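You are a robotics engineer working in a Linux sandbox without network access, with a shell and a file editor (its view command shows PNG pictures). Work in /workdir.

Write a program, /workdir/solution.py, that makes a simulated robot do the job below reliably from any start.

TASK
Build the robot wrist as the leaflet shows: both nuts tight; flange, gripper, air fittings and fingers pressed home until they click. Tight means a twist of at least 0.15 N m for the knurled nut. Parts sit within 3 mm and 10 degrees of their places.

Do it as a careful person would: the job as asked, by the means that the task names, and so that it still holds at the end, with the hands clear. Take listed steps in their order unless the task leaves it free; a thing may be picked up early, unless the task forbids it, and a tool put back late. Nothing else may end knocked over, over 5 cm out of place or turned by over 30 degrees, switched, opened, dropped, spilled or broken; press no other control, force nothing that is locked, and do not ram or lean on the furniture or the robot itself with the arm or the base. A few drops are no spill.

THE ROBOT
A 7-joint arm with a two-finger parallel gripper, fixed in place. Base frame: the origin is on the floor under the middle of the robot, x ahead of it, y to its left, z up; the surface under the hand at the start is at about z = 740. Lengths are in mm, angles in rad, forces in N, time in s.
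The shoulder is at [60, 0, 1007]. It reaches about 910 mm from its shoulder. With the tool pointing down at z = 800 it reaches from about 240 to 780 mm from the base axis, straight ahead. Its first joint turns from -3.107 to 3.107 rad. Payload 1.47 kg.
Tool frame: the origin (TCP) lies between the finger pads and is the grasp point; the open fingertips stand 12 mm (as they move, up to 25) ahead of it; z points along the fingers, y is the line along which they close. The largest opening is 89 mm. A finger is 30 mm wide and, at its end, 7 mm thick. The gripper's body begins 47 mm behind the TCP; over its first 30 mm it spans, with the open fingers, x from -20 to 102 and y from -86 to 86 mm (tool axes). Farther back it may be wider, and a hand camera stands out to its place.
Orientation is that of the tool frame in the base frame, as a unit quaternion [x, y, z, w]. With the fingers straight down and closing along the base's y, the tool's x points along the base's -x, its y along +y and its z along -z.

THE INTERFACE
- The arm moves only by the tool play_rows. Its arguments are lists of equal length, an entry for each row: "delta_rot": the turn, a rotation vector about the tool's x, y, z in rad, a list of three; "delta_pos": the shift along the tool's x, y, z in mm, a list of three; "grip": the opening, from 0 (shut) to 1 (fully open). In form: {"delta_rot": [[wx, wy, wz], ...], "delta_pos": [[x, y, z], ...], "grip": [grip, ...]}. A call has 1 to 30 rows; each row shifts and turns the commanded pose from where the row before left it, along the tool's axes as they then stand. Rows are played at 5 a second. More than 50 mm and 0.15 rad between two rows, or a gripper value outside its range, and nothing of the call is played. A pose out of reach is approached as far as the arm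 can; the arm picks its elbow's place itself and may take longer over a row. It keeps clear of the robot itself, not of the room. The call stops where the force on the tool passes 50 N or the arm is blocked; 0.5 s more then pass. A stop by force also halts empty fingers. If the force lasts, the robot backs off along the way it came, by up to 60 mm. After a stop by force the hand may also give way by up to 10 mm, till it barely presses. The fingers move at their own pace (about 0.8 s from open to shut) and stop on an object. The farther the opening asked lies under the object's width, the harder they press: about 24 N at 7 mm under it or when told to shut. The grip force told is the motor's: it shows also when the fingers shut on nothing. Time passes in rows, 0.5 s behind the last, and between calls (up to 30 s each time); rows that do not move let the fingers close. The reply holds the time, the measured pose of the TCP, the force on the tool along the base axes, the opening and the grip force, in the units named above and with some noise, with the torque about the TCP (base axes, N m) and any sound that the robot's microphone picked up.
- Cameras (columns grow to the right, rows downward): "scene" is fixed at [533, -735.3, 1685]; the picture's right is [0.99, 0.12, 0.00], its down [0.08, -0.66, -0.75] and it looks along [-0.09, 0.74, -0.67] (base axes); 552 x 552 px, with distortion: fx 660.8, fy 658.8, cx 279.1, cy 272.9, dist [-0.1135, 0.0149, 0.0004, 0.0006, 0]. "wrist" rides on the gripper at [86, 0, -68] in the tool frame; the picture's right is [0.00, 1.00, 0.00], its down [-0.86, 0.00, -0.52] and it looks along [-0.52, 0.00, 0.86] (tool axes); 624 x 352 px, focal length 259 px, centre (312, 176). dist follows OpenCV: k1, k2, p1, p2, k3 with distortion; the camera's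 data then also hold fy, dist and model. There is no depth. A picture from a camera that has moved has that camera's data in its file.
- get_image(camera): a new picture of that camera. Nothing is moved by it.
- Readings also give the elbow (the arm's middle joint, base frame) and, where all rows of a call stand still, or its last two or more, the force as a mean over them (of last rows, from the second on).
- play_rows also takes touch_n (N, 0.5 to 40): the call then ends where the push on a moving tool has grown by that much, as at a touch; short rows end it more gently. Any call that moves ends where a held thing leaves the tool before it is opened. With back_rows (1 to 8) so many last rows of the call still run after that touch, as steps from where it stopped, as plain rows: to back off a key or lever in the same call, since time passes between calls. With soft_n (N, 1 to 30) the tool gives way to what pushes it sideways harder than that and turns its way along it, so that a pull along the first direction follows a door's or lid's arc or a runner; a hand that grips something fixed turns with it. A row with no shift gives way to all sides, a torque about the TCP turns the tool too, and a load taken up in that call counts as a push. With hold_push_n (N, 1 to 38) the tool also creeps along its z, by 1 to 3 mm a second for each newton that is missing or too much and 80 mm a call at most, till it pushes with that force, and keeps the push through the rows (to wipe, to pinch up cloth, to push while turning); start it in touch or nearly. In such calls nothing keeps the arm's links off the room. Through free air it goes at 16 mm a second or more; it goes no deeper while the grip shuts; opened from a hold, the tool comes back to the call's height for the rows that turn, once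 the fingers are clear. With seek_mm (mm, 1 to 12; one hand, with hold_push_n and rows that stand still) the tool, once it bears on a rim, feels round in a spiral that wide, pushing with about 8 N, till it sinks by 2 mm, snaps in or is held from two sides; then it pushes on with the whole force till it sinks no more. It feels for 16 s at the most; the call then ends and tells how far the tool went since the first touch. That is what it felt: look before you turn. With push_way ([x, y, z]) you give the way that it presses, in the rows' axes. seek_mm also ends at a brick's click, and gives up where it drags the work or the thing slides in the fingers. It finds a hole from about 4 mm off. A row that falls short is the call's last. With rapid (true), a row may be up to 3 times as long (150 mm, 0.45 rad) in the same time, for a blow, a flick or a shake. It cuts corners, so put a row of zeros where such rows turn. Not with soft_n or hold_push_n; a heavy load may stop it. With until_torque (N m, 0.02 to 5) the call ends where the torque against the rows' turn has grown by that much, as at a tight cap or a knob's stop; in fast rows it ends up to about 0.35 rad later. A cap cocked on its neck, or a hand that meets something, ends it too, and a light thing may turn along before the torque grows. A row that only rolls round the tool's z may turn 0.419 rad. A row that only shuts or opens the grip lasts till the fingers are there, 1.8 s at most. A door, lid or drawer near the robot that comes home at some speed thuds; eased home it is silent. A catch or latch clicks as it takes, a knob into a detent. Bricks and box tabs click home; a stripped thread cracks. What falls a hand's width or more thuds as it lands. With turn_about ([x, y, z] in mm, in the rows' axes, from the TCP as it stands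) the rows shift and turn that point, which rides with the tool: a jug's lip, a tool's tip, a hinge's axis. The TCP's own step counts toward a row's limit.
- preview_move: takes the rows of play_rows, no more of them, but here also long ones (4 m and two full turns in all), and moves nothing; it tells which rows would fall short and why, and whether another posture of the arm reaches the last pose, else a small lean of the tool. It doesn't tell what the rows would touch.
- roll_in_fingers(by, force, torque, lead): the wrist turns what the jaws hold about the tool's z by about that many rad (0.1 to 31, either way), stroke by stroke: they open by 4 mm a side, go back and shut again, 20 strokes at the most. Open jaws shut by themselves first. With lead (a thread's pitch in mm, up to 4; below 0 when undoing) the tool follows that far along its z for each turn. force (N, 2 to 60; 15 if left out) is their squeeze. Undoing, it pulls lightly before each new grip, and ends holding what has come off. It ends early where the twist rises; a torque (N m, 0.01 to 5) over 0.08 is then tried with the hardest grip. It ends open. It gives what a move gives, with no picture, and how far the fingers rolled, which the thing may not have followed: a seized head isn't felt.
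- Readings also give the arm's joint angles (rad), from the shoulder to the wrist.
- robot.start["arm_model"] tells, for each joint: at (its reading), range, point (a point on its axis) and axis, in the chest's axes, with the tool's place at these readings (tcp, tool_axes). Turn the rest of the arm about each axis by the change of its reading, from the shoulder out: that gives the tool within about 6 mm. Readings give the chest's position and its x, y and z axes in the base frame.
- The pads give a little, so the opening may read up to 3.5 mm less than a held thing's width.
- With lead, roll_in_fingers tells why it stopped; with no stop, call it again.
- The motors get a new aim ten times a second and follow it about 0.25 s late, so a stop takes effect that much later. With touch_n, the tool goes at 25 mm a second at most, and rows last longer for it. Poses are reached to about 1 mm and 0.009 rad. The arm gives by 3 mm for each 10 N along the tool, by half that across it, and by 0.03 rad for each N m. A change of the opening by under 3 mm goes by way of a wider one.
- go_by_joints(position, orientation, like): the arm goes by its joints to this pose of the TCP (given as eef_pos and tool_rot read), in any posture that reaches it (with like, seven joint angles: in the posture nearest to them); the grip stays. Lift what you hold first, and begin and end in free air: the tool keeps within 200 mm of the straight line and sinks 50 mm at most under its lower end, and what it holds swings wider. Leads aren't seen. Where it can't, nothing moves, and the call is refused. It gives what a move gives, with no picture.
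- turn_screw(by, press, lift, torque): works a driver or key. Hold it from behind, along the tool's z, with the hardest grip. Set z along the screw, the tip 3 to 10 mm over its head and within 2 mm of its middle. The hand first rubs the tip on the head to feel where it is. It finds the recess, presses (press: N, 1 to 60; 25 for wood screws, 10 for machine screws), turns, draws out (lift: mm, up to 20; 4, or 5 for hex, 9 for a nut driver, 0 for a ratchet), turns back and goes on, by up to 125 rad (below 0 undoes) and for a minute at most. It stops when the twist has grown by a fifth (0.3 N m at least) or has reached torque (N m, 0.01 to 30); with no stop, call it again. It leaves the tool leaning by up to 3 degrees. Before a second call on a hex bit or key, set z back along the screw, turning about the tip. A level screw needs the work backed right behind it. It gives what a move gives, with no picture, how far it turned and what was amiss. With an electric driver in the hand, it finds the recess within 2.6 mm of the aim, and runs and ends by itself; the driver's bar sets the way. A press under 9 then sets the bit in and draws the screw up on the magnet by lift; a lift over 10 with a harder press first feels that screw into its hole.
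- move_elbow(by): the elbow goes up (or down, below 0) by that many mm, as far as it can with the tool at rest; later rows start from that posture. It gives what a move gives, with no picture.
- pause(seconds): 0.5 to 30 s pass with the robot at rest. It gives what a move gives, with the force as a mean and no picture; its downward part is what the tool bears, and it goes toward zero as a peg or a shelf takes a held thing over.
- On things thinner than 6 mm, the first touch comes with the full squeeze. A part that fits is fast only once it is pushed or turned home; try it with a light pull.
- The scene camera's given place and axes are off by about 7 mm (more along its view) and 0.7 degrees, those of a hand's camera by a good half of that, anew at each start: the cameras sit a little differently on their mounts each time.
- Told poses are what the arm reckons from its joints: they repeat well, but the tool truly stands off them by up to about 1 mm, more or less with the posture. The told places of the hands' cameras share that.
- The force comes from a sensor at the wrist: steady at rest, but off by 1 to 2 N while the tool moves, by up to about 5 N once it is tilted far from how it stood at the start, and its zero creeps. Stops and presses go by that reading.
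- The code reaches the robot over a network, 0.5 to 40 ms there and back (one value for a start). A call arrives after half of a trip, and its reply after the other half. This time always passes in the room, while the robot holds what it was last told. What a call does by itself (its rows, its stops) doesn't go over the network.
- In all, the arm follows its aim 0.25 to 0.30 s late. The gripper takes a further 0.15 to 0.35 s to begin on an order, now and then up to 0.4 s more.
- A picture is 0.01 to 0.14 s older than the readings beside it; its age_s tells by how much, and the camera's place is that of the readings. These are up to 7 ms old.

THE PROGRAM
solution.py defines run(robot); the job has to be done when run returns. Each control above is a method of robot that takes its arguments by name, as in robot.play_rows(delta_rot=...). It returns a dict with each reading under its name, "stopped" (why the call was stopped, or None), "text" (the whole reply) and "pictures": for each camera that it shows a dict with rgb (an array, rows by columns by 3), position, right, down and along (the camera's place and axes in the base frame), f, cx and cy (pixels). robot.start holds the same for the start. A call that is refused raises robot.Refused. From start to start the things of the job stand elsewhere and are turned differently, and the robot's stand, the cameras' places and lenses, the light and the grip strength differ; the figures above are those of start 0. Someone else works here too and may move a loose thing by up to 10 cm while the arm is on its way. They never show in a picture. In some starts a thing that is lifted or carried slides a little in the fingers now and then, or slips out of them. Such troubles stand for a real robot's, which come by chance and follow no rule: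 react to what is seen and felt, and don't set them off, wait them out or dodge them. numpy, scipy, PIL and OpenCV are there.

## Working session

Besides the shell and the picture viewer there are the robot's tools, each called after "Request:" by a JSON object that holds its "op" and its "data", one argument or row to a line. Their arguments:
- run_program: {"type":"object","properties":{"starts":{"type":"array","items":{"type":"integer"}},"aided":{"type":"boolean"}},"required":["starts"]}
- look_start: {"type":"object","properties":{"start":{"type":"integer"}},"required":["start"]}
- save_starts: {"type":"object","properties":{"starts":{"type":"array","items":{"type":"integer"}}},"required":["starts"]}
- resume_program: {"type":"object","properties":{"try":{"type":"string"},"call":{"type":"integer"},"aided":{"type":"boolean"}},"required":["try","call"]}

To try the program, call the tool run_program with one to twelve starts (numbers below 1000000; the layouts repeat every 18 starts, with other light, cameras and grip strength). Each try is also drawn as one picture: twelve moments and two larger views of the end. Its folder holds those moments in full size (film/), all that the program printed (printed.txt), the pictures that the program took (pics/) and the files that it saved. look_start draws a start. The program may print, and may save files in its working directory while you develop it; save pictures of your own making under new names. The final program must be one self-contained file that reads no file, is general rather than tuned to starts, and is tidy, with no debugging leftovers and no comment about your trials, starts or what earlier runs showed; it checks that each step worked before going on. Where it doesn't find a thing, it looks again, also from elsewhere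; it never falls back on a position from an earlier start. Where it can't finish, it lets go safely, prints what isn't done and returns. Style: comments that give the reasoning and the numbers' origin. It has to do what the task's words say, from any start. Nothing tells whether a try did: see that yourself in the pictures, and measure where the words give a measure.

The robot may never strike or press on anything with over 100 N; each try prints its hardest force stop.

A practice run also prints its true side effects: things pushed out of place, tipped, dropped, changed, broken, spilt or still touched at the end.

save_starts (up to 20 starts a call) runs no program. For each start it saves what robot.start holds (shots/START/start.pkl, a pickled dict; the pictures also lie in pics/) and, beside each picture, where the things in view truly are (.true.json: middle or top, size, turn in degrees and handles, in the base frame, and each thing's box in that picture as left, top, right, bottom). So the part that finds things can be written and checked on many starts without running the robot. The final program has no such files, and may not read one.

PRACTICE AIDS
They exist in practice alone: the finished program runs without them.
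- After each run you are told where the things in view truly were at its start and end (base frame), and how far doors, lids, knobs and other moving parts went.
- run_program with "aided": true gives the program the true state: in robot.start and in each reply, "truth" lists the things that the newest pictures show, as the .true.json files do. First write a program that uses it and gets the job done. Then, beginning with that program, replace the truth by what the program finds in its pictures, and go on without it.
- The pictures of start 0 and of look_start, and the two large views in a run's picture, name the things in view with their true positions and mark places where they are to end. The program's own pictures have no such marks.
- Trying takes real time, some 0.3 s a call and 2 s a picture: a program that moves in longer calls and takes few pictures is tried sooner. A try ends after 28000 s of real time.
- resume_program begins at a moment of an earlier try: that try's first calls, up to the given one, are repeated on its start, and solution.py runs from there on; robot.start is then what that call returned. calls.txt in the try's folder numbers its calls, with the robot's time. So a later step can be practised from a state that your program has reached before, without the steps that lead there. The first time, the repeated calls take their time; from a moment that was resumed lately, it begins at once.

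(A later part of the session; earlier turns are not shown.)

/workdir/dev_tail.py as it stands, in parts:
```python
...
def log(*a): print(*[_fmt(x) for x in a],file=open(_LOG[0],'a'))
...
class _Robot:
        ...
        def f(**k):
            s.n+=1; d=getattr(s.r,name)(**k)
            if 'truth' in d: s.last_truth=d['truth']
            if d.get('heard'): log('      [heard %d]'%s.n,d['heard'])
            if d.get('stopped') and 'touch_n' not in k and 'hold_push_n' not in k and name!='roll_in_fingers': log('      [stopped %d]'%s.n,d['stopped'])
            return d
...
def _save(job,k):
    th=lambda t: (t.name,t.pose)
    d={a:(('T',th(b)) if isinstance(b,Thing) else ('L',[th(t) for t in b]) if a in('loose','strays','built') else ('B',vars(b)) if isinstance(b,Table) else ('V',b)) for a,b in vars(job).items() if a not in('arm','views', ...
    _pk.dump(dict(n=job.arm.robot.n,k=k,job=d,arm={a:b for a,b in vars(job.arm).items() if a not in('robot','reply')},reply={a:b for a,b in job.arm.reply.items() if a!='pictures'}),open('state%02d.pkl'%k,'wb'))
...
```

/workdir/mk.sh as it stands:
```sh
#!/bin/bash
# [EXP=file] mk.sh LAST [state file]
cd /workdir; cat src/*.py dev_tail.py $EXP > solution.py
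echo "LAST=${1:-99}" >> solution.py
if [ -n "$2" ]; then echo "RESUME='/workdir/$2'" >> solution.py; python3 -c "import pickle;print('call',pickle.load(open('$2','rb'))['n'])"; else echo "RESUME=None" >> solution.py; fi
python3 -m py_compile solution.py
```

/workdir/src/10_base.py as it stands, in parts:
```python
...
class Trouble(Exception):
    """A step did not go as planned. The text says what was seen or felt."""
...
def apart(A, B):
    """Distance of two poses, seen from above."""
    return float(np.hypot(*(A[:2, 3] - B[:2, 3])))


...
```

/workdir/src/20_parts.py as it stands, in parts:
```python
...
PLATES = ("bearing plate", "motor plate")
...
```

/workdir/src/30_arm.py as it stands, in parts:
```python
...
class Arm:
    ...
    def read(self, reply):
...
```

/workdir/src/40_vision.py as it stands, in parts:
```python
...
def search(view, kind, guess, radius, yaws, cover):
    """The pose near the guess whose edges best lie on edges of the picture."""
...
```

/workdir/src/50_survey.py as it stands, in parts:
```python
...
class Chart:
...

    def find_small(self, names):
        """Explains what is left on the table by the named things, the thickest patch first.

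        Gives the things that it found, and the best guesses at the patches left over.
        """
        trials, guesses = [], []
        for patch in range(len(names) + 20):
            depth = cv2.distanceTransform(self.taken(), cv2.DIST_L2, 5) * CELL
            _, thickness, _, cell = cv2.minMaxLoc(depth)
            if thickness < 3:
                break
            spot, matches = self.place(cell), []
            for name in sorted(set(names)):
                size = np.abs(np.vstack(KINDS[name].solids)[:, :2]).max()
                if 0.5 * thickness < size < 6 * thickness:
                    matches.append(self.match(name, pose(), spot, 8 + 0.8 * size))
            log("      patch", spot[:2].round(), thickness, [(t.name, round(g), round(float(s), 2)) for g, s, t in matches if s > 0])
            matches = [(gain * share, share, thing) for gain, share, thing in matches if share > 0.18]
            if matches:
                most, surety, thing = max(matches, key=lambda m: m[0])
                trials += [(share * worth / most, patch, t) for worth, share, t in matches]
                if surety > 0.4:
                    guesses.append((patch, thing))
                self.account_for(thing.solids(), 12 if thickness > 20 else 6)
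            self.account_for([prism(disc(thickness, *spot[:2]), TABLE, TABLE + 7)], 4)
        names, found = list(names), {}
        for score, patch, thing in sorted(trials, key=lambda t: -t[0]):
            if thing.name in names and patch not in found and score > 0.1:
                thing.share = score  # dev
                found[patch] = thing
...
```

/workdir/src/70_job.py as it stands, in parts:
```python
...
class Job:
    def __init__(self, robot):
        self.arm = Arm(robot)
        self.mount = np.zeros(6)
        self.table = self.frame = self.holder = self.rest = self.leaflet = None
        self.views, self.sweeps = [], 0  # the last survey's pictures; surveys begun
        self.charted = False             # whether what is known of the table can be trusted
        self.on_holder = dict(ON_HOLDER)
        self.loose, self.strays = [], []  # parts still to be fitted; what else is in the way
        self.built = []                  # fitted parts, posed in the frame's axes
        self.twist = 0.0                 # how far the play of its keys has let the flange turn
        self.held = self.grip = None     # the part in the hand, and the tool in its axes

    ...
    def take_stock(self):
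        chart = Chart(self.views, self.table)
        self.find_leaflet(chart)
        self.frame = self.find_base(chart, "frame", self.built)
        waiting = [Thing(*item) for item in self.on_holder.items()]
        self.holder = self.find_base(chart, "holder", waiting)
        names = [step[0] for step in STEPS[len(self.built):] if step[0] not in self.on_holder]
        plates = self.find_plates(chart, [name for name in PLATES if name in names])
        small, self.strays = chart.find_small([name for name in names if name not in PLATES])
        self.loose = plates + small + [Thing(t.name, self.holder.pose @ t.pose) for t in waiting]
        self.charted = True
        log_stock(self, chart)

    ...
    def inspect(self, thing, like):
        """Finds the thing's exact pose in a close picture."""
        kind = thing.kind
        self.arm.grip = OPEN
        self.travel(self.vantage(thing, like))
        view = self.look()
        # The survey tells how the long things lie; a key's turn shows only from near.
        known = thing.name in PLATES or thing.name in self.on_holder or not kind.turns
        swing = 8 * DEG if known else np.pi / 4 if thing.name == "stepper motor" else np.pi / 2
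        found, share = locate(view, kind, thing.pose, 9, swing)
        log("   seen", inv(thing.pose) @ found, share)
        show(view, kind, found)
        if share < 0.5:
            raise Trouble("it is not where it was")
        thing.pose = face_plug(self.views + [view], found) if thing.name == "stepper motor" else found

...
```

```bash
cd /workdir && python3 - <<'EOF'
s=open('src/50_survey.py').read()
s=s.replace("def find_small(self, names):","def find_small(self, names, refuted):")
s=s.replace('''        Gives the things that it found, and the best guesses at the patches left over.
''','''        Gives the things that it found, and the best guesses at the patches left over.
        What a close look has refuted before comes last.
''')
s=s.replace('''                trials += [(share * worth / most, patch, t) for worth, share, t in matches]
''','''                for worth, share, t in matches:
                    doubts = sum(old.name == t.name and apart(old.pose, t.pose) < 12 for old in refuted)
                    trials.append((share * worth / most / (1 + 1.5 * doubts), patch, t))
''')
open('src/50_survey.py','w').write(s)
s=open('src/70_job.py').read()
s=s.replace("if name not in PLATES])","if name not in PLATES], self.refuted)")
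s=s.replace('''        self.built = []  ''','''        self.refuted = []                # what a close look did not find
        self.built = []  ''')
s=s.replace('''            raise Trouble("it is not where it was")''','''            self.refuted.append(thing)
            raise Trouble("it is not where it was")''')
open('src/70_job.py','w').write(s)
s=open('dev_tail.py').read()
s=s.replace("('loose','strays','built')","('loose','strays','built','refuted')")
open('dev_tail.py','w').write(s)
EOF
sed -i '/log("      patch"/d' src/50_survey.py; ./mk.sh 99
```

```text
(no output)
```

Request:
{"op": "run_program", "data": {
  "starts": [0,9,14,16],
  "aided": true
}}

```text
start 0: the program ran to its end; ended at 648 s after 389 calls; force stops 0; side effects: none; picture: runs/019_start0/film.png
truly, at the start (base frame, mm): wrist frame middle [440.0, 162.0, 796.0], turned 145.0 degrees; stepper motor middle [506.0, 291.0, 765.0], turned 115.0 degrees; driver board middle [326.0, 527.0, 765.0], turned -45.0 degrees; long spacer middle [475.0, 464.0, 759.0], turned -118.0 degrees; short spacer middle [214.0, 483.0, 752.0], turned -89.0 degrees; long spacer middle [181.0, 633.0, 759.0], turned -113.0 degrees; short spacer middle [605.0, 362.0, 752.0], turned -126.0 degrees; motor plate middle [639.0, 109.0, 755.0], turned -44.0 degrees; bearing plate middle [695.0, 167.0, 756.0], turned -44.0 degrees; shaft coupling middle [617.0, 321.0, 752.0], turned -38.0 degrees; output shaft middle [390.0, 629.0, 759.0], turned -24.0 degrees; ball bearing middle [373.0, 486.0, 763.0], turned -45.0 degrees; knurled nut middle [575.0, 23.0, 747.0], turned -81.0 degrees; knurled nut middle [586.0, -85.0, 747.0], turned 57.0 degrees; tool flange middle [583.0, 236.0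, 749.0], turned 39.0 degrees; gripper body middle [123.0, 347.0, 755.0], turned 160.0 degrees
truly, at the end (base frame, mm): wrist frame middle [438.0, 161.0, 796.0], turned 145.0 degrees; stepper motor middle [437.0, 159.0, 786.0], turned 145.0 degrees; driver board middle [462.0, 195.0, 781.0], turned 145.0 degrees; long spacer middle [476.0, 136.0, 779.0], turned 116.0 degrees; long spacer middle [401.0, 188.0, 779.0], turned 135.0 degrees; short spacer middle [476.0, 135.0, 816.0], turned -86.0 degrees; motor plate middle [438.0, 161.0, 801.0], turned -35.0 degrees; bearing plate middle [438.0, 162.0, 832.0], turned -34.0 degrees; knurled nut middle [575.0, 23.0, 747.0], turned -81.0 degrees; knurled nut middle [586.0, -85.0, 747.0], turned 57.0 degrees; tool flange middle [583.0, 236.0, 749.0], turned 39.0 degrees; gripper body middle [123.0, 347.0, 755.0], turned 160.0 degrees; gripper finger middle [281.0, 322.0, 761.0], turned -129.0 degrees; air fitting middle [394.0, 563.0, 750.0], turned 8.0 degrees; plate rest middle [667.0, 138.0, 746.0], turned -44.0 degrees
ball bearing: the arm met something: the held thing left the tool; the commanded pose is now the measured one
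ball bearing: it is not where it was
ball bearing: it is not where it was
ball bearing: it is not where it was
ball bearing: it is not in sight

start 9: the program ran to its end; ended at 1784 s after 561 calls; force stops 0; side effects: none; picture: runs/019_start9/film.png
truly, at the start (base frame, mm): wrist frame middle [492.0, 225.0, 796.0], turned -46.0 degrees; stepper motor middle [303.0, 239.0, 765.0], turned -176.0 degrees; driver board middle [344.0, 490.0, 765.0], turned -57.0 degrees; long spacer middle [421.0, 145.0, 759.0], turned -118.0 degrees; short spacer middle [105.0, 553.0, 752.0], turned -154.0 degrees; long spacer middle [396.0, 641.0, 759.0], turned -138.0 degrees; short spacer middle [347.0, 311.0, 752.0], turned -20.0 degrees; motor plate middle [603.0, 40.0, 755.0], turned -49.0 degrees; bearing plate middle [663.0, 93.0, 756.0], turned -49.0 degrees; shaft coupling middle [278.0, 376.0, 752.0], turned 35.0 degrees; output shaft middle [433.0, 497.0, 759.0], turned -110.0 degrees; ball bearing middle [381.0, 440.0, 763.0], turned -57.0 degrees; knurled nut middle [452.0, 107.0, 747.0], turned 6.0 degrees; knurled nut middle [805.0, 83.0, 747.0], turned -20.0 degrees; tool flange middle [666.0, 247.0, 749.0], turned -26.0 degrees; gripper body middle [146.0, 461.0, 755.0], turned 33.0 degrees
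truly, at the end (base frame, mm): wrist frame middle [491.0, 225.0, 796.0], turned -46.0 degrees; stepper motor middle [493.0, 227.0, 785.0], turned -47.0 degrees; driver board middle [461.0, 196.0, 781.0], turned -46.0 degrees; long spacer middle [459.0, 258.0, 779.0], turned -149.0 degrees; short spacer middle [459.0, 258.0, 816.0], turned 159.0 degrees; motor plate middle [491.0, 225.0, 801.0], turned -46.0 degrees; bearing plate middle [491.0, 225.0, 832.0], turned -46.0 degrees; knurled nut middle [459.0, 258.0, 842.0], turned -75.0 degrees; tool flange middle [491.0, 225.0, 851.0], turned -52.0 degrees; gripper body middle [491.0, 225.0, 867.0], turned -52.0 degrees; gripper finger middle [503.0, 210.0, 895.0], turned -51.0 degrees; air fitting middle [480.0, 216.0, 886.0], turned -81.0 degrees; gripper finger middle [480.0, 240.0, 895.0], turned -50.0 degrees; air fitting middle [502.0, 233.0, 886.0], turned 49.0 degrees; wrist parts holder middle [321.0, 474.0, 752.0], turned -57.0 degrees; wrist leaflet middle [687.0, 488.0, 873.0], turned -41.0 degrees
stepper motor: the arm fell short of its aim
knurled nut: the fingers shut to 0.0 mm
knurled nut: it doesn't come tight

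start 14: the program ran to its end; ended at 661 s after 402 calls; force stops 0; side effects: none; picture: runs/019_start14/film.png
truly, at the start (base frame, mm): wrist frame middle [455.0, -142.0, 796.0], turned -95.0 degrees; stepper motor middle [293.0, 379.0, 765.0], turned 150.0 degrees; driver board middle [516.0, 190.0, 765.0], turned -95.0 degrees; long spacer middle [352.0, 292.0, 759.0], turned -168.0 degrees; short spacer middle [295.0, -115.0, 752.0], turned -32.0 degrees; long spacer middle [266.0, 131.0, 759.0], turned 159.0 degrees; short spacer middle [509.0, 357.0, 752.0], turned 42.0 degrees; motor plate middle [509.0, -329.0, 755.0], turned -81.0 degrees; bearing plate middle [589.0, -317.0, 756.0], turned -81.0 degrees; shaft coupling middle [511.0, 47.0, 752.0], turned 110.0 degrees; output shaft middle [583.0, 186.0, 759.0], turned -122.0 degrees; ball bearing middle [515.0, 127.0, 763.0], turned -95.0 degrees; knurled nut middle [296.0, -359.0, 747.0], turned 148.0 degrees; knurled nut middle [425.0, -328.0, 747.0], turned 85.0 degrees; tool flange middle [607.0, -39.0, 749.0], turned -105.0 degrees; gripper body middle [344.0, 199.0, 755.0], turned 103.0 degrees
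truly, at the end (base frame, mm): wrist frame middle [454.0, -142.0, 796.0], turned -95.0 degrees; stepper motor middle [458.0, -142.0, 786.0], turned -95.0 degrees; driver board middle [413.0, -138.0, 781.0], turned -95.0 degrees; long spacer middle [450.0, -188.0, 779.0], turned 52.0 degrees; short spacer middle [450.0, -187.0, 816.0], turned -22.0 degrees; motor plate middle [454.0, -142.0, 801.0], turned -95.0 degrees; bearing plate middle [453.0, -142.0, 832.0], turned -95.0 degrees; output shaft middle [440.0, -147.0, 810.0], turned -88.0 degrees; ball bearing middle [514.0, 127.0, 763.0], turned -95.0 degrees; knurled nut middle [296.0, -359.0, 747.0], turned 148.0 degrees; knurled nut middle [425.0, -328.0, 747.0], turned 85.0 degrees; tool flange middle [607.0, -39.0, 749.0], turned -105.0 degrees; gripper body middle [344.0, 199.0, 755.0], turned 103.0 degrees; gripper finger middle [407.0, -16.0, 761.0], turned -59.0 degrees; air fitting middle [298.0, -2.0, 750.0], turned 95.0 degrees; gripper finger middle [337.0, 34.0, 761.0], turned 152.0 degrees
ball bearing: it stops 3 mm over its seat
ball bearing: it is not in sight
ball bearing: it is not in sight
ball bearing: it is not in sight
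ball bearing: it is not in sight

start 16: the program ran to its end; ended at 478 s after 329 calls; force stops 0; side effects: wr long0 on the floor; picture: runs/019_start16/film.png
truly, at the start (base frame, mm): wrist frame middle [655.0, 380.0, 796.0], turned -58.0 degrees; stepper motor middle [260.0, 605.0, 765.0], turned -55.0 degrees; driver board middle [462.0, 488.0, 765.0], turned -41.0 degrees; long spacer middle [455.0, 603.0, 759.0], turned -50.0 degrees; short spacer middle [342.0, 424.0, 752.0], turned -148.0 degrees; long spacer middle [452.0, 293.0, 759.0], turned 48.0 degrees; short spacer middle [530.0, 199.0, 752.0], turned -164.0 degrees; motor plate middle [721.0, 170.0, 755.0], turned -27.0 degrees; bearing plate middle [757.0, 241.0, 756.0], turned -27.0 degrees; shaft coupling middle [497.0, 315.0, 752.0], turned -95.0 degrees; output shaft middle [239.0, 530.0, 759.0], turned 4.0 degrees; ball bearing middle [511.0, 450.0, 763.0], turned -41.0 degrees; knurled nut middle [700.0, 19.0, 747.0], turned -68.0 degrees; knurled nut middle [885.0, 60.0, 747.0], turned 81.0 degrees; tool flange middle [560.0, 270.0, 749.0], turned -77.0 degrees; gripper body middle [232.0, 453.0, 755.0], turned 141.0 degrees
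truly, at the end (base frame, mm): wrist frame middle [655.0, 380.0, 796.0], turned -58.0 degrees; stepper motor middle [661.0, 384.0, 780.0], turned -58.0 degrees; driver board middle [620.0, 358.0, 781.0], turned -58.0 degrees; short spacer middle [342.0, 424.0, 752.0], turned -148.0 degrees; long spacer middle [679.0, 341.0, 779.0], turned -40.0 degrees; short spacer middle [530.0, 199.0, 752.0], turned -164.0 degrees; motor plate middle [721.0, 170.0, 755.0], turned -27.0 degrees; bearing plate middle [757.0, 241.0, 756.0], turned -27.0 degrees; shaft coupling middle [497.0, 315.0, 752.0], turned -95.0 degrees; output shaft middle [239.0, 530.0, 759.0], turned 4.0 degrees; ball bearing middle [508.0, 446.0, 763.0], turned -45.0 degrees; knurled nut middle [700.0, 19.0, 747.0], turned -68.0 degrees; knurled nut middle [885.0, 60.0, 747.0], turned 81.0 degrees; tool flange middle [560.0, 270.0, 749.0], turned -77.0 degrees; gripper body middle [232.0, 453.0, 755.0], turned 141.0 degrees; gripper finger middle [399.0, 617.0, 761.0], turned -164.0 degrees
stepper motor: the arm met something: the held thing left the tool; the commanded pose is now the measured one
stepper motor: it is not where it was
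long spacer: it is not in sight
long spacer: it is not in sight
long spacer: it is not in sight
long spacer: it is not in sight
long spacer: it is not in sight
```

```bash
cd /workdir; cat > lg.sh <<'EOF'
#!/bin/bash
grep -vE "large|leaflet <|settled" $1/log.txt | sed -E 's/ \[\[.*//; s/\| -?0\.0 -?0\.0 /| /g; s/ -?0\.00 \|/ |/g; s/^ +/ /' | cut -c1-${2:-170}
EOF
chmod +x lg.sh; ./lg.sh runs/019_start16 | head -70
```

```text
STEP 0 stepper motor call 0 t 0.00
mount [ 1.89  2.87 -0.25] [-0.15  0.18 -0.02] 0.92
STOCK missing [] strays [] least 0.51 cpu 28
 seen <-1.87 -0.46 | -5.0> 0.67
 plug [0.1  0.31 0.34 0.31]
 grip: lean 0.00 roll -53.09 room 35.45
 gripped 41.50 28.10 [0.35 0.04 0.02] <0.20 -0.10 -0.98 | 0.1 0.1 -0.0>
 landing 3.53 -89.43 13.28
 [heard 60] thud
 [stopped 60] the held thing left the tool; the commanded pose is now the measured one
TROUBLE stepper motor the arm met something: the held thing left the tool; the commanded pose is now the measured one
 [heard 61] thud
 [heard 62] thud
STOCK missing ['long spacer'] strays [] least 0.50 cpu 43
 seen <-2.61 -2.47 | -5.9> 0.48
TROUBLE stepper motor it is not where it was
STOCK missing ['long spacer'] strays [] least 0.20 cpu 59
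 seen <-2.09 1.55 | -5.8> 0.57
 plug [0.17 0.34 0.19 0.32]
 grip: lean 4.00 roll 29.20 room 40.94
 gripped 42.20 27.10 [ 0.39 -0.56  1.63] <0.22 0.36 -2.05 | -0.4 0.1 -0.1>
 landing 4.03 90.64 11.20
 in hand 1.25 0.36 41.10
 frame <-0.10 -0.51 | -0.1> 0.98
 base only <-0.00 -0.00 | 0.0> 0.98
 touch [0.18 1.45 9.65] [ 0.9  0.7 -1.9]
 push 8 {'seek_mm': 3} [ 0.    2.08 20.97] [0.24 0.63 4.68] {'the tool went since the first touch': [1.1, 0.5, -1.4]}
 frame <0.25 0.22 | 0.0> 0.74
 base only <-0.09 0.02 | 0.0> 0.96 top only <0.75 1.16 | 0.9> 0.40
 fitted <0.41 -2.31 | 0.5> 0.51 latched 0
 truth
STEP 1 driver board call 153 t 247.10
 seen <-0.62 1.06 | -3.2> 0.75
 grip: lean 0.00 roll -85.02 room 25.60
 gripped 1.70 24.30 [0.09 0.1  0.58] <0.03 0.19 -0.05 | 0.1 -0.0 -0.2>
 landing 10.22 -89.28 3.21
 in hand 6.24 0.56 1.70
 frame <0.13 0.33 | 0.1> 0.71
 base only <-0.08 0.00 | 0.0> 0.97 top only <0.30 -1.99 | 0.8> 0.57
 touch [-0.3  -0.14  0.76] [-0.3  0.1  0.8]
 frame <-0.10 -0.19 | 0.0> 0.66
 base only <0.03 0.14 | -0.0> 0.98 top only <-0.49 0.07 | -3.4> 0.49
 fitted <1.13 -2.91 | 3.4> 0.65 latched 0
 truth
STEP 2 long spacer call 170 t 276.50
 seen <-0.28 -0.64 | 0.0> 0.96
 grip: lean 4.00 roll 0.00 room 25.26
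 gripped 18.00 28.40 [0.27 0.02 0.38] <-0.31 0.66 -0.25 | 0.1 0.1 -0.3>
 landing 6.36 79.94 5.93
 in hand 0.64 0.85 18.00
 frame <-0.32 -0.45 | 0.2> 0.75
 base only <-0.04 0.34 | -0.0> 0.94 top only <0.11 -0.50 | 1.1> 0.52
 touch [-0.27 -0.07 -0.  ] [ 0.8 -1.3  1.1]
 frame <-0.01 -0.11 | -0.1> 0.70
 base only <-0.01 0.30 | -0.2> 0.96 top only <0.16 -1.26 | 1.5> 0.49
 fitted <0.29 0.15 | -0.0> 0.71 latched 0
 truth
STEP 3 long spacer call 188 t 309.60
TROUBLE long spacer it is not in sight
STOCK missing ['long spacer'] strays [] least 0.50 cpu 72
TROUBLE long spacer it is not in sight
STOCK missing ['long spacer'] strays [] least 0.59 cpu 83
TROUBLE long spacer it is not in sight
STOCK missing ['long spacer'] strays [] least 0.39 cpu 93
TROUBLE long spacer it is not in sight
STOCK missing ['long spacer'] strays [] least 0.57 cpu 104
TROUBLE long spacer it is not in sight
FAILED Traceback (most recent call last):
 File "solution.py", line 1555, in run
 job.step(*STEPS[k])
```

View /workdir/runs/019_start16/film.png

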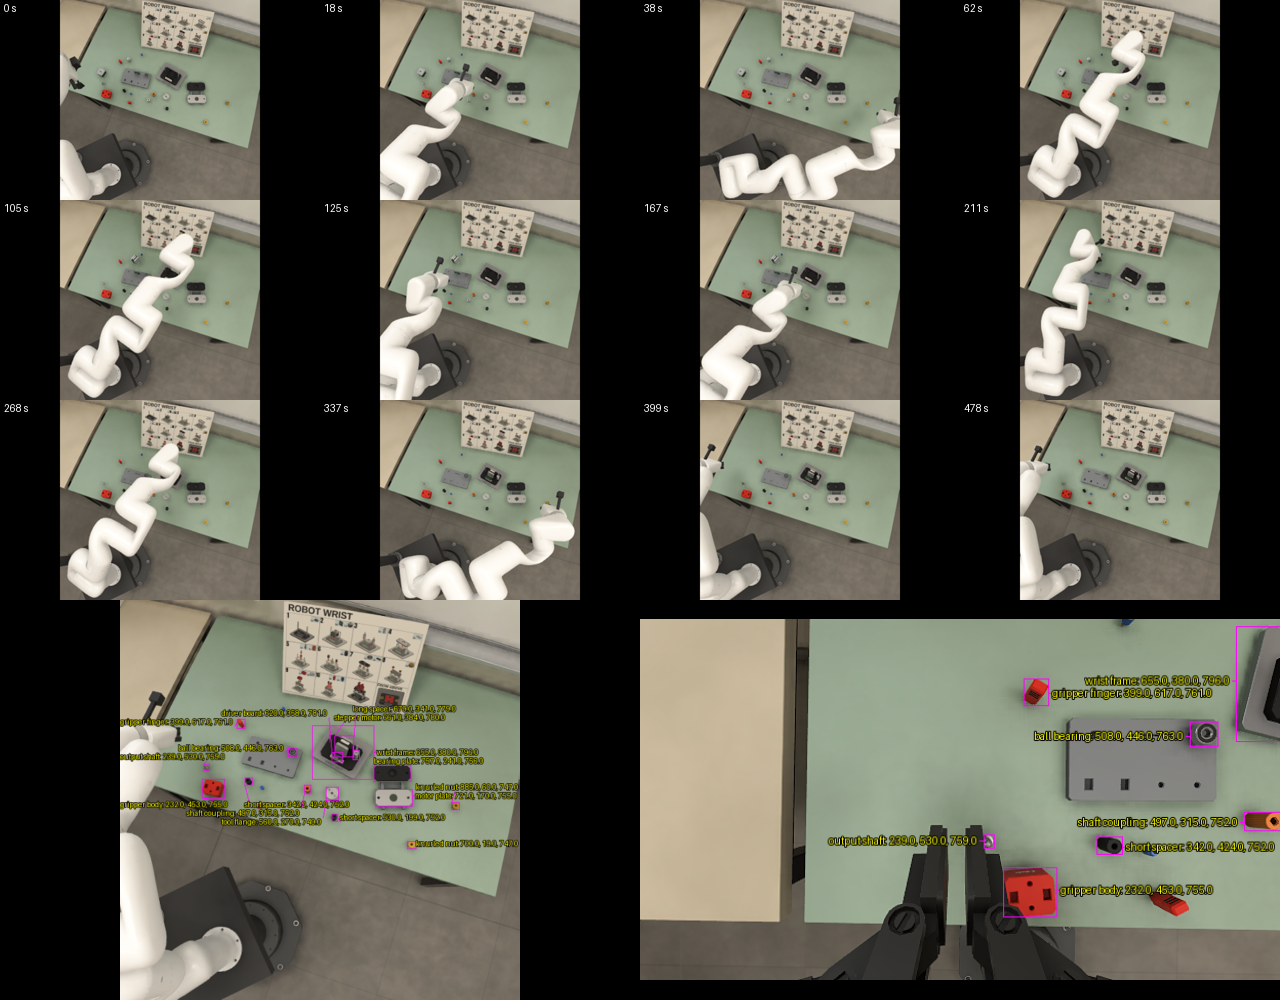

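```bash
cd /workdir && for n in 0 14; do ./lg.sh runs/019_start$n 130 | grep -vE "base only|gripped|landing|^ frame|truth$|grip: lean|File|\^\^|^ (job|self|return|raise)" | head -75; echo; done; sed -n 55,63p runs/019_start16/calls.txt | cut -c1-100
```

```text
STEP 0 stepper motor call 0 t 0.00
mount [0.05 1.16 4.54] [ 0.25  0.07 -0.04] 0.90
STOCK missing [] strays [] least 0.41 cpu 28
 seen <1.16 1.78 | -5.6> 0.86
 plug [0.09 0.33 0.32 0.31]
 in hand -0.28 0.75 42.20
 touch [0.21 0.08 0.3 ] [ 0.3  0.6 -2.7]
 fitted <0.15 -0.19 | 0.1> 0.56 latched 0
STEP 1 driver board call 68 t 117.50
 seen <-1.03 0.74 | -0.7> 0.81
 in hand 8.24 0.75 1.50
 touch [ 0.22 -0.22 -1.04] [-0.3  0.5 -0.1]
 fitted <-1.14 -1.79 | -9.6> 0.76 latched 0
STEP 2 long spacer call 85 t 148.60
 seen <-1.16 -0.79 | 0.0> 0.98
 in hand 0.21 0.79 17.90
 touch [ 0.57 -0.15 24.5 ] [ 0.2  1.4 -0.8]
 push 8 {'seek_mm': 3} [47.09 -0.65 19.81] [-1.51  1.18  5.7 ] {'stopped': 'stopped in row 5: it sank and bears again, or is held 
 fitted <0.17 0.51 | -0.0> 0.54 latched 0
STEP 3 long spacer call 103 t 189.30
 seen <-0.84 -1.53 | 0.0> 1.00
 in hand 0.48 0.77 17.90
 touch [ 0.92 -0.41 23.7 ] [-0.4  1.  -0.2]
 push 8 {'seek_mm': 3} [-44.65  -0.94  19.8 ] [-1.85  1.32  5.91] {'stopped': 'stopped in row 5: it sank and bears again, or is he
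 fitted <-0.73 -0.14 | -0.0> 0.40 latched 0
STEP 4 motor plate call 121 t 230.30
 seen <0.77 0.19 | 0.1> 0.89
 in hand 0.31 0.63 52.10
 touch [-0.28 -0.47 -0.  ] [0.7 1.  0.4]
 fitted <-0.93 0.05 | -0.0> 0.78 latched 0
STEP 5 shaft coupling call 138 t 260.90
 seen <0.32 0.17 | -55.8> 0.66
 in hand 0.41 0.65 20.10
 touch [-0.02 -0.12 10.1 ] [-0.1  0.1  0.1]
 push 8 {'seek_mm': 3} [ 0.79 -0.36 57.91] [-0.96 -0.94  7.25] {'stopped': 'stopped in row 5: it sank and bears again, or is held 
 fitted <0.70 -0.67 | -10.1> 0.57 latched 0
STEP 6 output shaft call 156 t 309.00
 seen <-0.25 -1.25 | -62.1> 0.65
 in hand 15.75 0.39 9.50
 touch [-0.08 -0.44 -3.75] [ 0.1  0.  -0.4]
 fitted <0.24 -0.27 | -5.8> 0.82 latched 0
STEP 7 short spacer call 173 t 339.00
 seen <0.37 -0.02 | -0.0> 1.00
 in hand 0.01 0.57 17.50
 touch [ 0.27 -0.24 47.2 ] [ 0.3  0.6 -0.1]
 push 8 {'seek_mm': 3} [47.35  0.41 64.  ] [-1.11  0.24  5.3 ] {'stopped': 'stopped in row 5: it sank and bears again, or is held 
 fitted <0.68 0.77 | -0.0> 0.70 latched 0
STEP 8 short spacer call 191 t 376.50
 seen <-0.85 0.48 | 0.0> 0.95
 in hand -0.39 0.50 17.90
 touch [ 0.54 -0.32  0.2 ] [-0.2  0.3  0.6]
 fitted <-0.15 0.53 | 0.0> 0.74 latched 0
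STEP 9 bearing plate call 208 t 405.50
 seen <1.39 -1.54 | 0.1> 0.75
 in hand 0.40 0.77 52.10
 touch [ 0.14 -0.33 22.9 ] [-0.4  0.4  0.8]
 push 8 {'seek_mm': 3} [ 1.38  0.13 86.9 ] [ 0.03 -0.55  6.31] {'the tool went since the first touch': [-1.1, 0.0, -1.0]}
 fitted <-0.24 -0.29 | 0.7> 0.62 latched 0
STEP 10 ball bearing call 227 t 452.30
 seen <0.75 -2.85 | 0.0> 0.78
 [heard 236] thud
 [stopped 236] the held thing left the tool; the commanded pose is now the measured one
TROUBLE ball bearing the arm met something: the held thing left the tool; the commanded pose is now the measured one
STOCK missing [] strays [] least 0.33 cpu 41
 seen <-2.81 -3.95 | 0.0> 0.23
TROUBLE ball bearing it is not where it was
STOCK missing [] strays [] least 0.18 cpu 47
 seen <-2.62 -3.76 | 0.0> 0.22
TROUBLE ball bearing it is not where it was
STOCK missing [] strays [] least 0.10 cpu 55
 seen <-2.62 -3.93 | 0.0> 0.24
TROUBLE ball bearing it is not where it was
STOCK missing ['ball bearing'] strays ['ball bearing'] least 0.71 cpu 62
TROUBLE ball bearing it is not in sight
FAILED Traceback (most recent call last):

STEP 0 stepper motor call 0 t 0.00
mount [-1.43  0.48  6.09] [ 0.01 -0.3   0.24] 0.93
STOCK missing [] strays [] least 0.39 cpu 28
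 seen <5.44 -1.62 | 0.4> 0.81
 plug [0.06  inf  inf 0.32]
 in hand 4.77 0.82 42.00
 touch [-0.42  0.01  9.03] [ 0.4  0.  -3.3]
 push 8 {'seek_mm': 3} [-1.15 -0.48 19.63] [-0.1   0.32  4.43] {'the tool went since the first touch': [-0.7, 0.8, 0.0]}
 fitted <-0.25 -0.14 | 1.4> 0.91 latched 0
STEP 1 driver board call 70 t 135.50
 seen <-0.05 0.59 | -0.5> 0.65
 in hand -0.18 0.51 1.60
 touch [-0.11  0.46 -0.2 ] [ 0.2 -0.2  0.5]
 fitted <-1.33 -1.01 | -0.6> 0.76 latched 0
STEP 2 long spacer call 87 t 166.50
 seen <-1.18 -0.32 | 0.0> 0.73
 in hand 0.44 0.81 18.00
 touch [-0.74  0.06 -0.  ] [-0.2  0.   0.3]
 fitted <0.85 -0.31 | -0.0> 0.48 latched 0
STEP 3 long spacer call 105 t 199.40
 seen <0.07 0.45 | 0.0> 0.81
 in hand 0.62 0.75 18.00
 touch [-0.78  0.06  0.1 ] [0.8 0.7 0.2]
 fitted <0.23 -0.21 | -0.0> 0.73 latched 0
STEP 4 motor plate call 123 t 231.90
 seen <0.09 -0.54 | -0.4> 0.88
 in hand 0.35 0.59 52.00
 touch [-0.16  0.51 -0.3 ] [-0.2 -0.1  0. ]
 fitted <0.26 0.01 | -0.3> 0.86 latched 0
STEP 5 shaft coupling call 140 t 260.90
 seen <0.32 0.81 | 71.1> 0.65
 seen <-0.48 -0.14 | 23.7> 0.74
 in hand 0.28 0.61 19.90
 touch [-0.6   0.78 10.3 ] [0.2 0.3 0.4]
 push 8 {'seek_mm': 3} [ 2.53  4.11 66.81] [-0.64 -1.28  7.41] {'stopped': 'stopped in row 5: it sank and bears again, or is held 
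 touch [0.15 0.29 7.9 ] [0.5 0.8 0.4]
 push 8 {'seek_mm': 3} [ 1.24  6.69 65.8 ] [1.32 0.92 7.45] {'stopped': 'stopped in row 5: it sank and bears again, or is held fro
 in hand 9.33 0.54 19.60
 fitted <-0.54 3.03 | -15.7> 0.58 latched 0
STEP 6 output shaft call 165 t 321.30
 seen <1.56 0.59 | -9.0> 0.85
 in hand 5.54 0.53 9.60
 touch [ 0.15  0.17 -3.94] [ 0.6 -0.2 -0.3]
 fitted <-2.70 -0.25 | -5.4> 0.45 latched 0
STEP 7 short spacer call 182 t 349.50
 seen <-0.13 0.80 | -0.0> 1.00
 in hand -0.53 0.60 17.60
 touch [-0.15  0.39 23.6 ] [ 0.1  0.3 -0.2]
 push 8 {'seek_mm': 3} [45.68 -0.18 63.9 ] [-1.02  0.76  5.53] {'stopped': 'stopped in row 5: it sank and bears again, or is held 
 fitted <0.01 0.12 | -0.0> 0.94 latched 0
STEP 8 short spacer call 200 t 388.10
 seen <-0.38 -0.23 | 0.0> 0.97
 in hand -0.18 0.68 18.00
 touch [-0.46  0.4   0.4 ] [0.6 0.6 0.3]
 fitted <0.05 0.05 | -0.0> 0.94 latched 0
STEP 9 bearing plate call 217 t 415.90
 seen <0.11 -1.89 | -0.3> 0.89
 in hand 0.25 0.67 52.00
 touch [-0.11  0.12  0.  ] [ 0.3  0.3 -0.1]
 fitted <0.33 -0.44 | -0.7> 0.75 latched 0
STEP 10 ball bearing call 234 t 443.50
 seen <0.16 -2.01 | 0.0> 0.95
 in hand -0.37 0.83 25.90
 touch [-0.18  0.22  2.7 ] [-0.2  0.5  0.4]
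 push 8 {'seek_mm': 3} [-1.65 -0.57 93.8 ] [-1.56  1.29  6.97] {'stopped': 'stopped in row 5: it sank and bears again, or is held 
 in hand -0.59 0.54 25.90
 touch [-0.35 -0.19  2.9 ] [0.1 0.5 0.1]
 push 8 {'seek_mm': 3} [-1.62  0.24 93.8 ] [-1.37  1.12  7.21] {'stopped': 'stopped in row 5: it sank and bears again, or is held 
 in hand -0.38 0.82 25.90
 touch [-1.06 -0.2   2.8 ] [ 0.1  0.5 -0.2]
 push 8 {'seek_mm': 3} [-0.33 -0.84 94.  ] [-1.61  0.48  7.  ] {'stopped': 'stopped in row 5: it sank and bears again, or is held 
 in hand -0.50 0.83 25.90
TROUBLE ball bearing it stops 3 mm over its seat
 touch [-0.54  0.3   0.1 ] [ 0.1  0.1 -0.4]
STOCK missing ['ball bearing'] strays [] least 0.66 cpu 41

55 92.4 s get_image
56 94.1 s play_rows
57 97.5 s play_rows
58 99.4 s play_rows
59 101.7 s play_rows
60 103.8 s go_by_joints
61 104.9 s play_rows
62 107.1 s play_rows
63 108.5 s go_by_joints
```

View /workdir/runs/019_start14/shown.png

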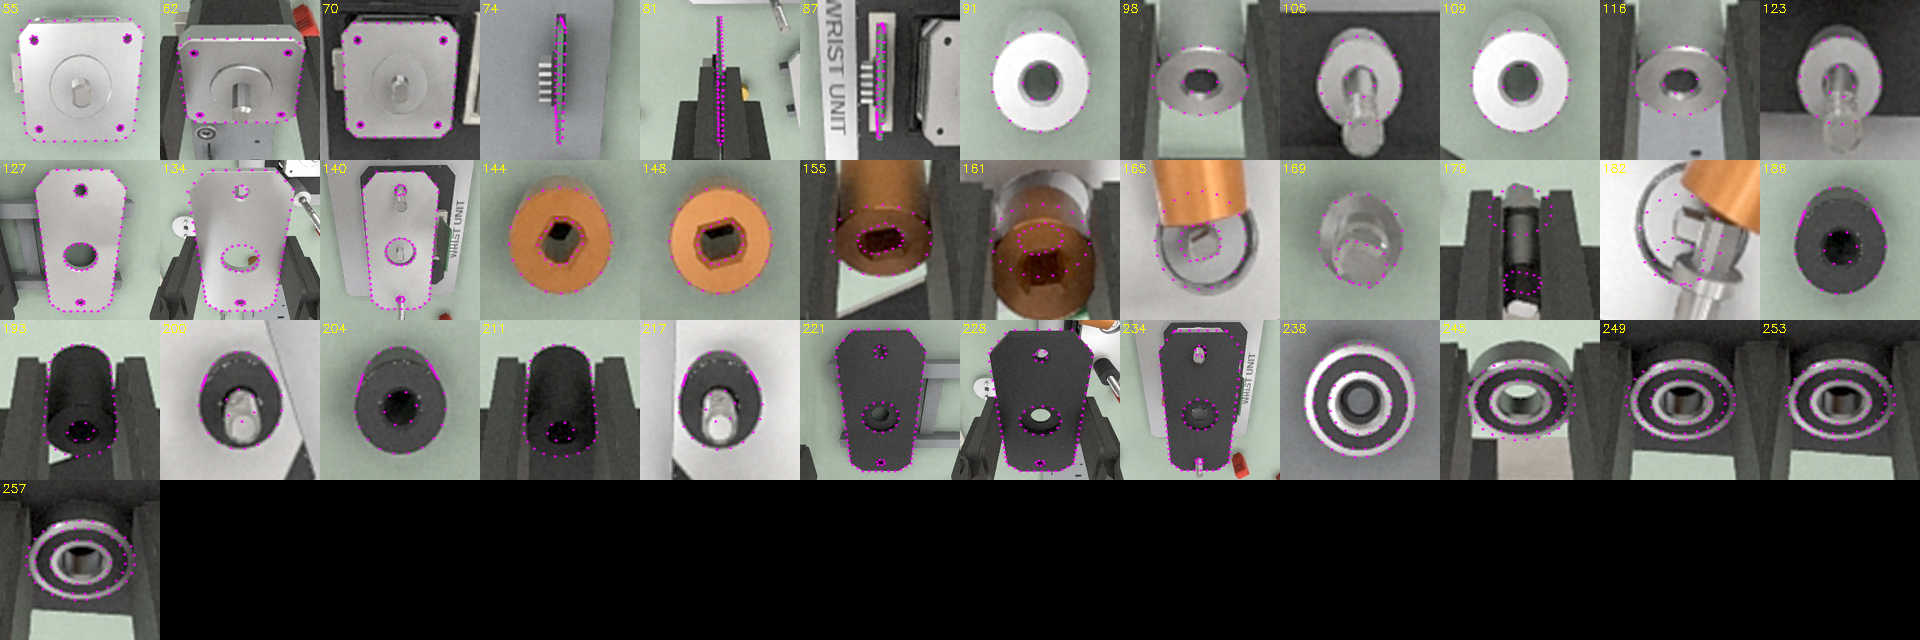

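```bash
cd /workdir && ./lg.sh runs/019_start9 150 | grep -vE "base only|gripped|landing|^ frame|truth$|grip: lean" | awk '/STEP 0/,/STEP 1 /; /STEP 11/,/END/' | sed -E "s/'stopped': 'stopped in row 5: /'/" | head -90
```

```text
STEP 0 stepper motor call 0 t 0.00
mount [-3.21  5.86 -4.42] [ 0.31 -0.24 -0.1 ] 0.92
STOCK missing [] strays ['tool flange'] least 0.29 cpu 30
 seen <-0.69 0.24 | -5.4> 0.88
 plug [0.27 0.25 0.26  inf]
 seen <0.51 -0.04 | -0.3> 0.70
 plug [0.24 0.26  inf 0.28]
 in hand -0.12 0.66 42.20
 touch [ 0.28 -0.43 10.  ] [ 0.   0.  -2.2]
 push 8 {'seek_mm': 3} [-0.42 -0.4  29.8 ] [ 0.55 -0.77  4.63] {'the tool went since the first touch': [-0.8, 0.8, -0.2]}
 in hand 0.12 0.73 41.50
TROUBLE stepper motor the arm fell short of its aim
 touch [ 0.34 -0.05  0.2 ] [-0.3 -0.1 -3. ]
STOCK missing [] strays [] least 0.26 cpu 49
 seen <0.67 1.09 | -5.9> 0.77
 plug [0.01 0.29 0.29 0.2 ]
 in hand -1.26 0.70 41.50
 touch [-0.48 -0.23 10.76] [ 0.   0.  -3.1]
 push 8 {'seek_mm': 3} [-0.48  0.07 21.26] [-0.49  0.36  4.34] {'the tool went since the first touch': [-0.8, -0.2, 0.1]}
 fitted <0.33 0.14 | -0.4> 0.64 latched 0
STEP 1 driver board call 130 t 246.30
STEP 11 knurled nut call 309 t 578.00
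 seen <-1.29 -0.15 | -0.0> 0.93
TROUBLE knurled nut the fingers shut to 0.0 mm
STOCK missing [] strays [] least 0.53 cpu 61
 seen <-1.27 -1.45 | 0.0> 0.86
 in hand 0.28 0.61 22.10
 touch [-0.57 -0.07  0.2 ] [-0.2  0.2 -0.2]
 roll 725.90 [-0.04 -0.28] 2.07 32.60 {'fingers rolled': 18.85, 'strokes': 7}
 roll 796.20 [ 0.26 -0.08] -0.23 32.60 {'fingers rolled': 18.85, 'strokes': 7}
 roll 861.80 [ 0.06 -0.48] -0.23 33.30 {'stopped': 'it turns too hard, or the strokes slip, at about 0.24 N m', 'fingers rolled': 7.505, 'strokes': 7}
 roll 939.10 [-0.04 -0.68] -1.23 33.70 {'fingers rolled': 11.694, 'strokes': 8}
 roll 954.80 [ 0.56 -1.08] -1.33 32.60 {'stopped': 'the twist at the wrist rose to the torque asked for', 'fingers rolled': 0.908, 'strokes': 2}
 fitted <-0.36 0.52 | 0.0> 0.62 latched 0
STEP 12 knurled nut call 382 t 957.30
 seen <-0.60 0.63 | -0.0> 0.89
 in hand -0.30 0.71 22.10
 touch [-0.23 -0.3  -0.2 ] [ 0.3 -0.1  0.2]
 roll 1043.00 [-0.39 -0.09] 4.37 32.60 {'fingers rolled': 18.326, 'strokes': 7}
 roll 1104.20 [-0.89 -0.49] 2.77 32.60 {'fingers rolled': 15.708, 'strokes': 6}
 roll 1148.00 [-0.29  0.01] 1.97 32.60 {'stopped': 'the twist at the wrist rose to the torque asked for', 'fingers rolled': 4.049, 'strokes': 5}
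 roll 1188.70 [-0.59  0.01] 1.77 32.60 {'stopped': 'the twist at the wrist rose to the torque asked for', 'fingers rolled': 3.526, 'strokes': 5}
 roll 1260.60 [-0.89  0.11] -0.23 32.60 {'fingers rolled': 15.341, 'strokes': 7}
 roll 1304.30 [-0.19  0.31] -0.23 32.60 {'stopped': 'the twist at the wrist rose to the torque asked for', 'fingers rolled': 1.798, 'strokes': 6}
 roll 1370.20 [-0.69 -0.79] -0.83 32.60 {'fingers rolled': 8.168, 'strokes': 8}
 roll 1417.30 [-0.89  0.31] -1.03 33.70 {'stopped': 'the twist at the wrist rose to the torque asked for', 'fingers rolled': 4.625, 'strokes': 5}
TROUBLE knurled nut it doesn't come tight
 roll 1454.40 [-0.29  0.01] -1.13 32.60 {'stopped': 'the twist at the wrist rose to the torque asked for', 'fingers rolled': 1.972, 'strokes': 5}
 roll 1515.70 [-1.09  0.21] -1.83 32.60 {'stopped': 'the twist at the wrist rose to the torque asked for', 'fingers rolled': 6.842, 'strokes': 8}
 roll 1556.60 [-0.79 -0.19] -3.63 33.70 {'stopped': 'the twist at the wrist rose to the torque asked for', 'fingers rolled': 4.695, 'strokes': 5}
 roll 1569.70 [-0.69 -1.29] -3.63 32.30 {'stopped': 'the twist at the wrist rose to the torque asked for', 'fingers rolled': 0.017, 'strokes': 2}
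 fitted <0.07 -0.38 | 0.0> 0.68 latched 0
STEP 13 tool flange call 423 t 1572.10
STOCK missing [] strays [] least 0.56 cpu 70
 seen <-0.57 0.65 | -81.2> 0.80
 in hand 0.44 0.62 39.40
 touch [-0.23  0.13  6.4 ] [ 0.6 -0.3 -0.8]
 [heard 471] snap
 push 8 {'seek_mm': 3} [ -0.03   0.74 102.1 ] [-0.46 -0.19  3.73] {'it sank and bears again, or is held from two sides; '
 fitted <0.14 0.15 | -5.3> 0.61 latched 1
STEP 14 gripper body call 475 t 1638.80
 seen <-0.24 -0.23 | -3.3> 0.84
 in hand 0.69 0.51 45.90
 [heard 488] snap
 touch [-0.22  0.71  0.1 ] [ 1.1  1.2 -0.9]
 fitted <0.02 -0.03 | -0.2> 0.76 latched 2
STEP 15 air fitting call 492 t 1668.20
 seen <-0.55 1.46 | -0.0> 0.75
 in hand -0.13 0.43 11.90
 [heard 505] snap
 touch [-0.82  0.24 -0.2 ] [-0.5  0.1  1. ]
 fitted <0.00 -0.49 | 0.0> 0.84 latched 3
 truth []
STEP 16 air fitting call 509 t 1694.70
 seen <-0.27 -1.10 | -0.0> 0.88
 in hand -0.23 0.57 11.90
 touch [0.14 0.24 5.8 ] [ 0.2 -0.5  0.4]
 [heard 523] snap
 push 8 {'seek_mm': 3} [ -0.87 -13.99 135.2 ] [-1.49 -1.1   5.77] {'it sank and bears again, or is held from two sides; '
 fitted <0.15 0.10 | 0.0> 0.76 latched 4
 truth []
STEP 17 gripper finger call 527 t 1724.60
 seen <-0.16 -1.00 | 0.2> 0.74
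 in hand 0.70 0.39 18.00
 [heard 540] snap
 touch [-0.48  0.34  0.  ] [0.2 0.3 1. ]
 fitted <-0.18 0.29 | 1.9> 0.87 latched 5
 truth []
STEP 18 gripper finger call 544 t 1753.90
 seen <1.11 0.35 | -4.1> 0.70
```

```bash
cd /workdir && for n in 0 9 14 16; do stat -c '%y' runs/019_start$n/state00.pkl runs/019_start$n/log.txt | cut -c12-19 | tr '\n' ' '; echo; done; sed -n 231,238p runs/019_start0/calls.txt; ./lg.sh runs/019_start9 | awk '/STEP 10/,/STEP 11/' | grep -E "touch|push"; python3 - <<'EOF'
import cv2,glob,numpy as np,re
def crop(run,call,cx=312,cy=None,r=34):
    F=sorted(glob.glob(f'runs/{run}/pics/*_wrist.png')); f=min(F,key=lambda f:abs(int(f.split('/')[-1][:3])-call))
    i=cv2.imread(f)[cy-r:cy+r,cx-r:cx+r]; return cv2.resize(i,(320,320),interpolation=cv2.INTER_CUBIC)
def calls(run,step):
    t=open(f'runs/{run}/log.txt').read(); return int(re.search(r'STEP %d .* call (\d+)'%step,t).group(1))
ims=[]
for step in (5,6):
  for run,off in (('019_start14',4),('019_start0',4),('019_start9',4)): ims.append(crop(run,calls(run,step)+off,cy=75))
ims.append(crop('019_start14',148,cy=75)); ims.append(crop('019_start9',471-36,cy=90,r=60))
for step in (5,6):
  for run in ('019_start0','019_start9'): ims.append(crop(run,calls(run,step)+11,cy=225,r=60))
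cv2.imwrite('tmp/a.png',np.vstack([np.hstack(ims[:6]),np.hstack(ims[6:])]))
a=cv2.imread('runs/019_start0/film.png'); cv2.imwrite('tmp/b.png',a[600:])
EOF
```

```text
12:31:01 12:43:50 
12:31:00 13:26:57 
12:30:58 12:45:29 
12:31:00 12:39:49 
231 459.5 s get_image
232 461.2 s play_rows
233 462.9 s play_rows
234 464.7 s play_rows
235 467.0 s play_rows
236 469.2 s go_by_joints
237 470.7 s play_rows
238 472.9 s play_rows
 touch [-0.2   0.08  3.8 ] [ 0.2 -0.4 -0.4]
 push 8 {'seek_mm': 3} [ 0.01  0.8  92.8 ] [-0.96 -0.47  7.22] {'the tool went since the first touch': [0.2, 0.2, 0.0]}
 touch [-0.05 -0.02  1.8 ] [-4.1 -0.8  2.2]
 push 8 {'seek_mm': 3} [-1.95 -0.13 93.21] [ 0.56 -1.96  7.22] {'the tool went since the first touch': [-2.5, 0.9, 0.3]}
```

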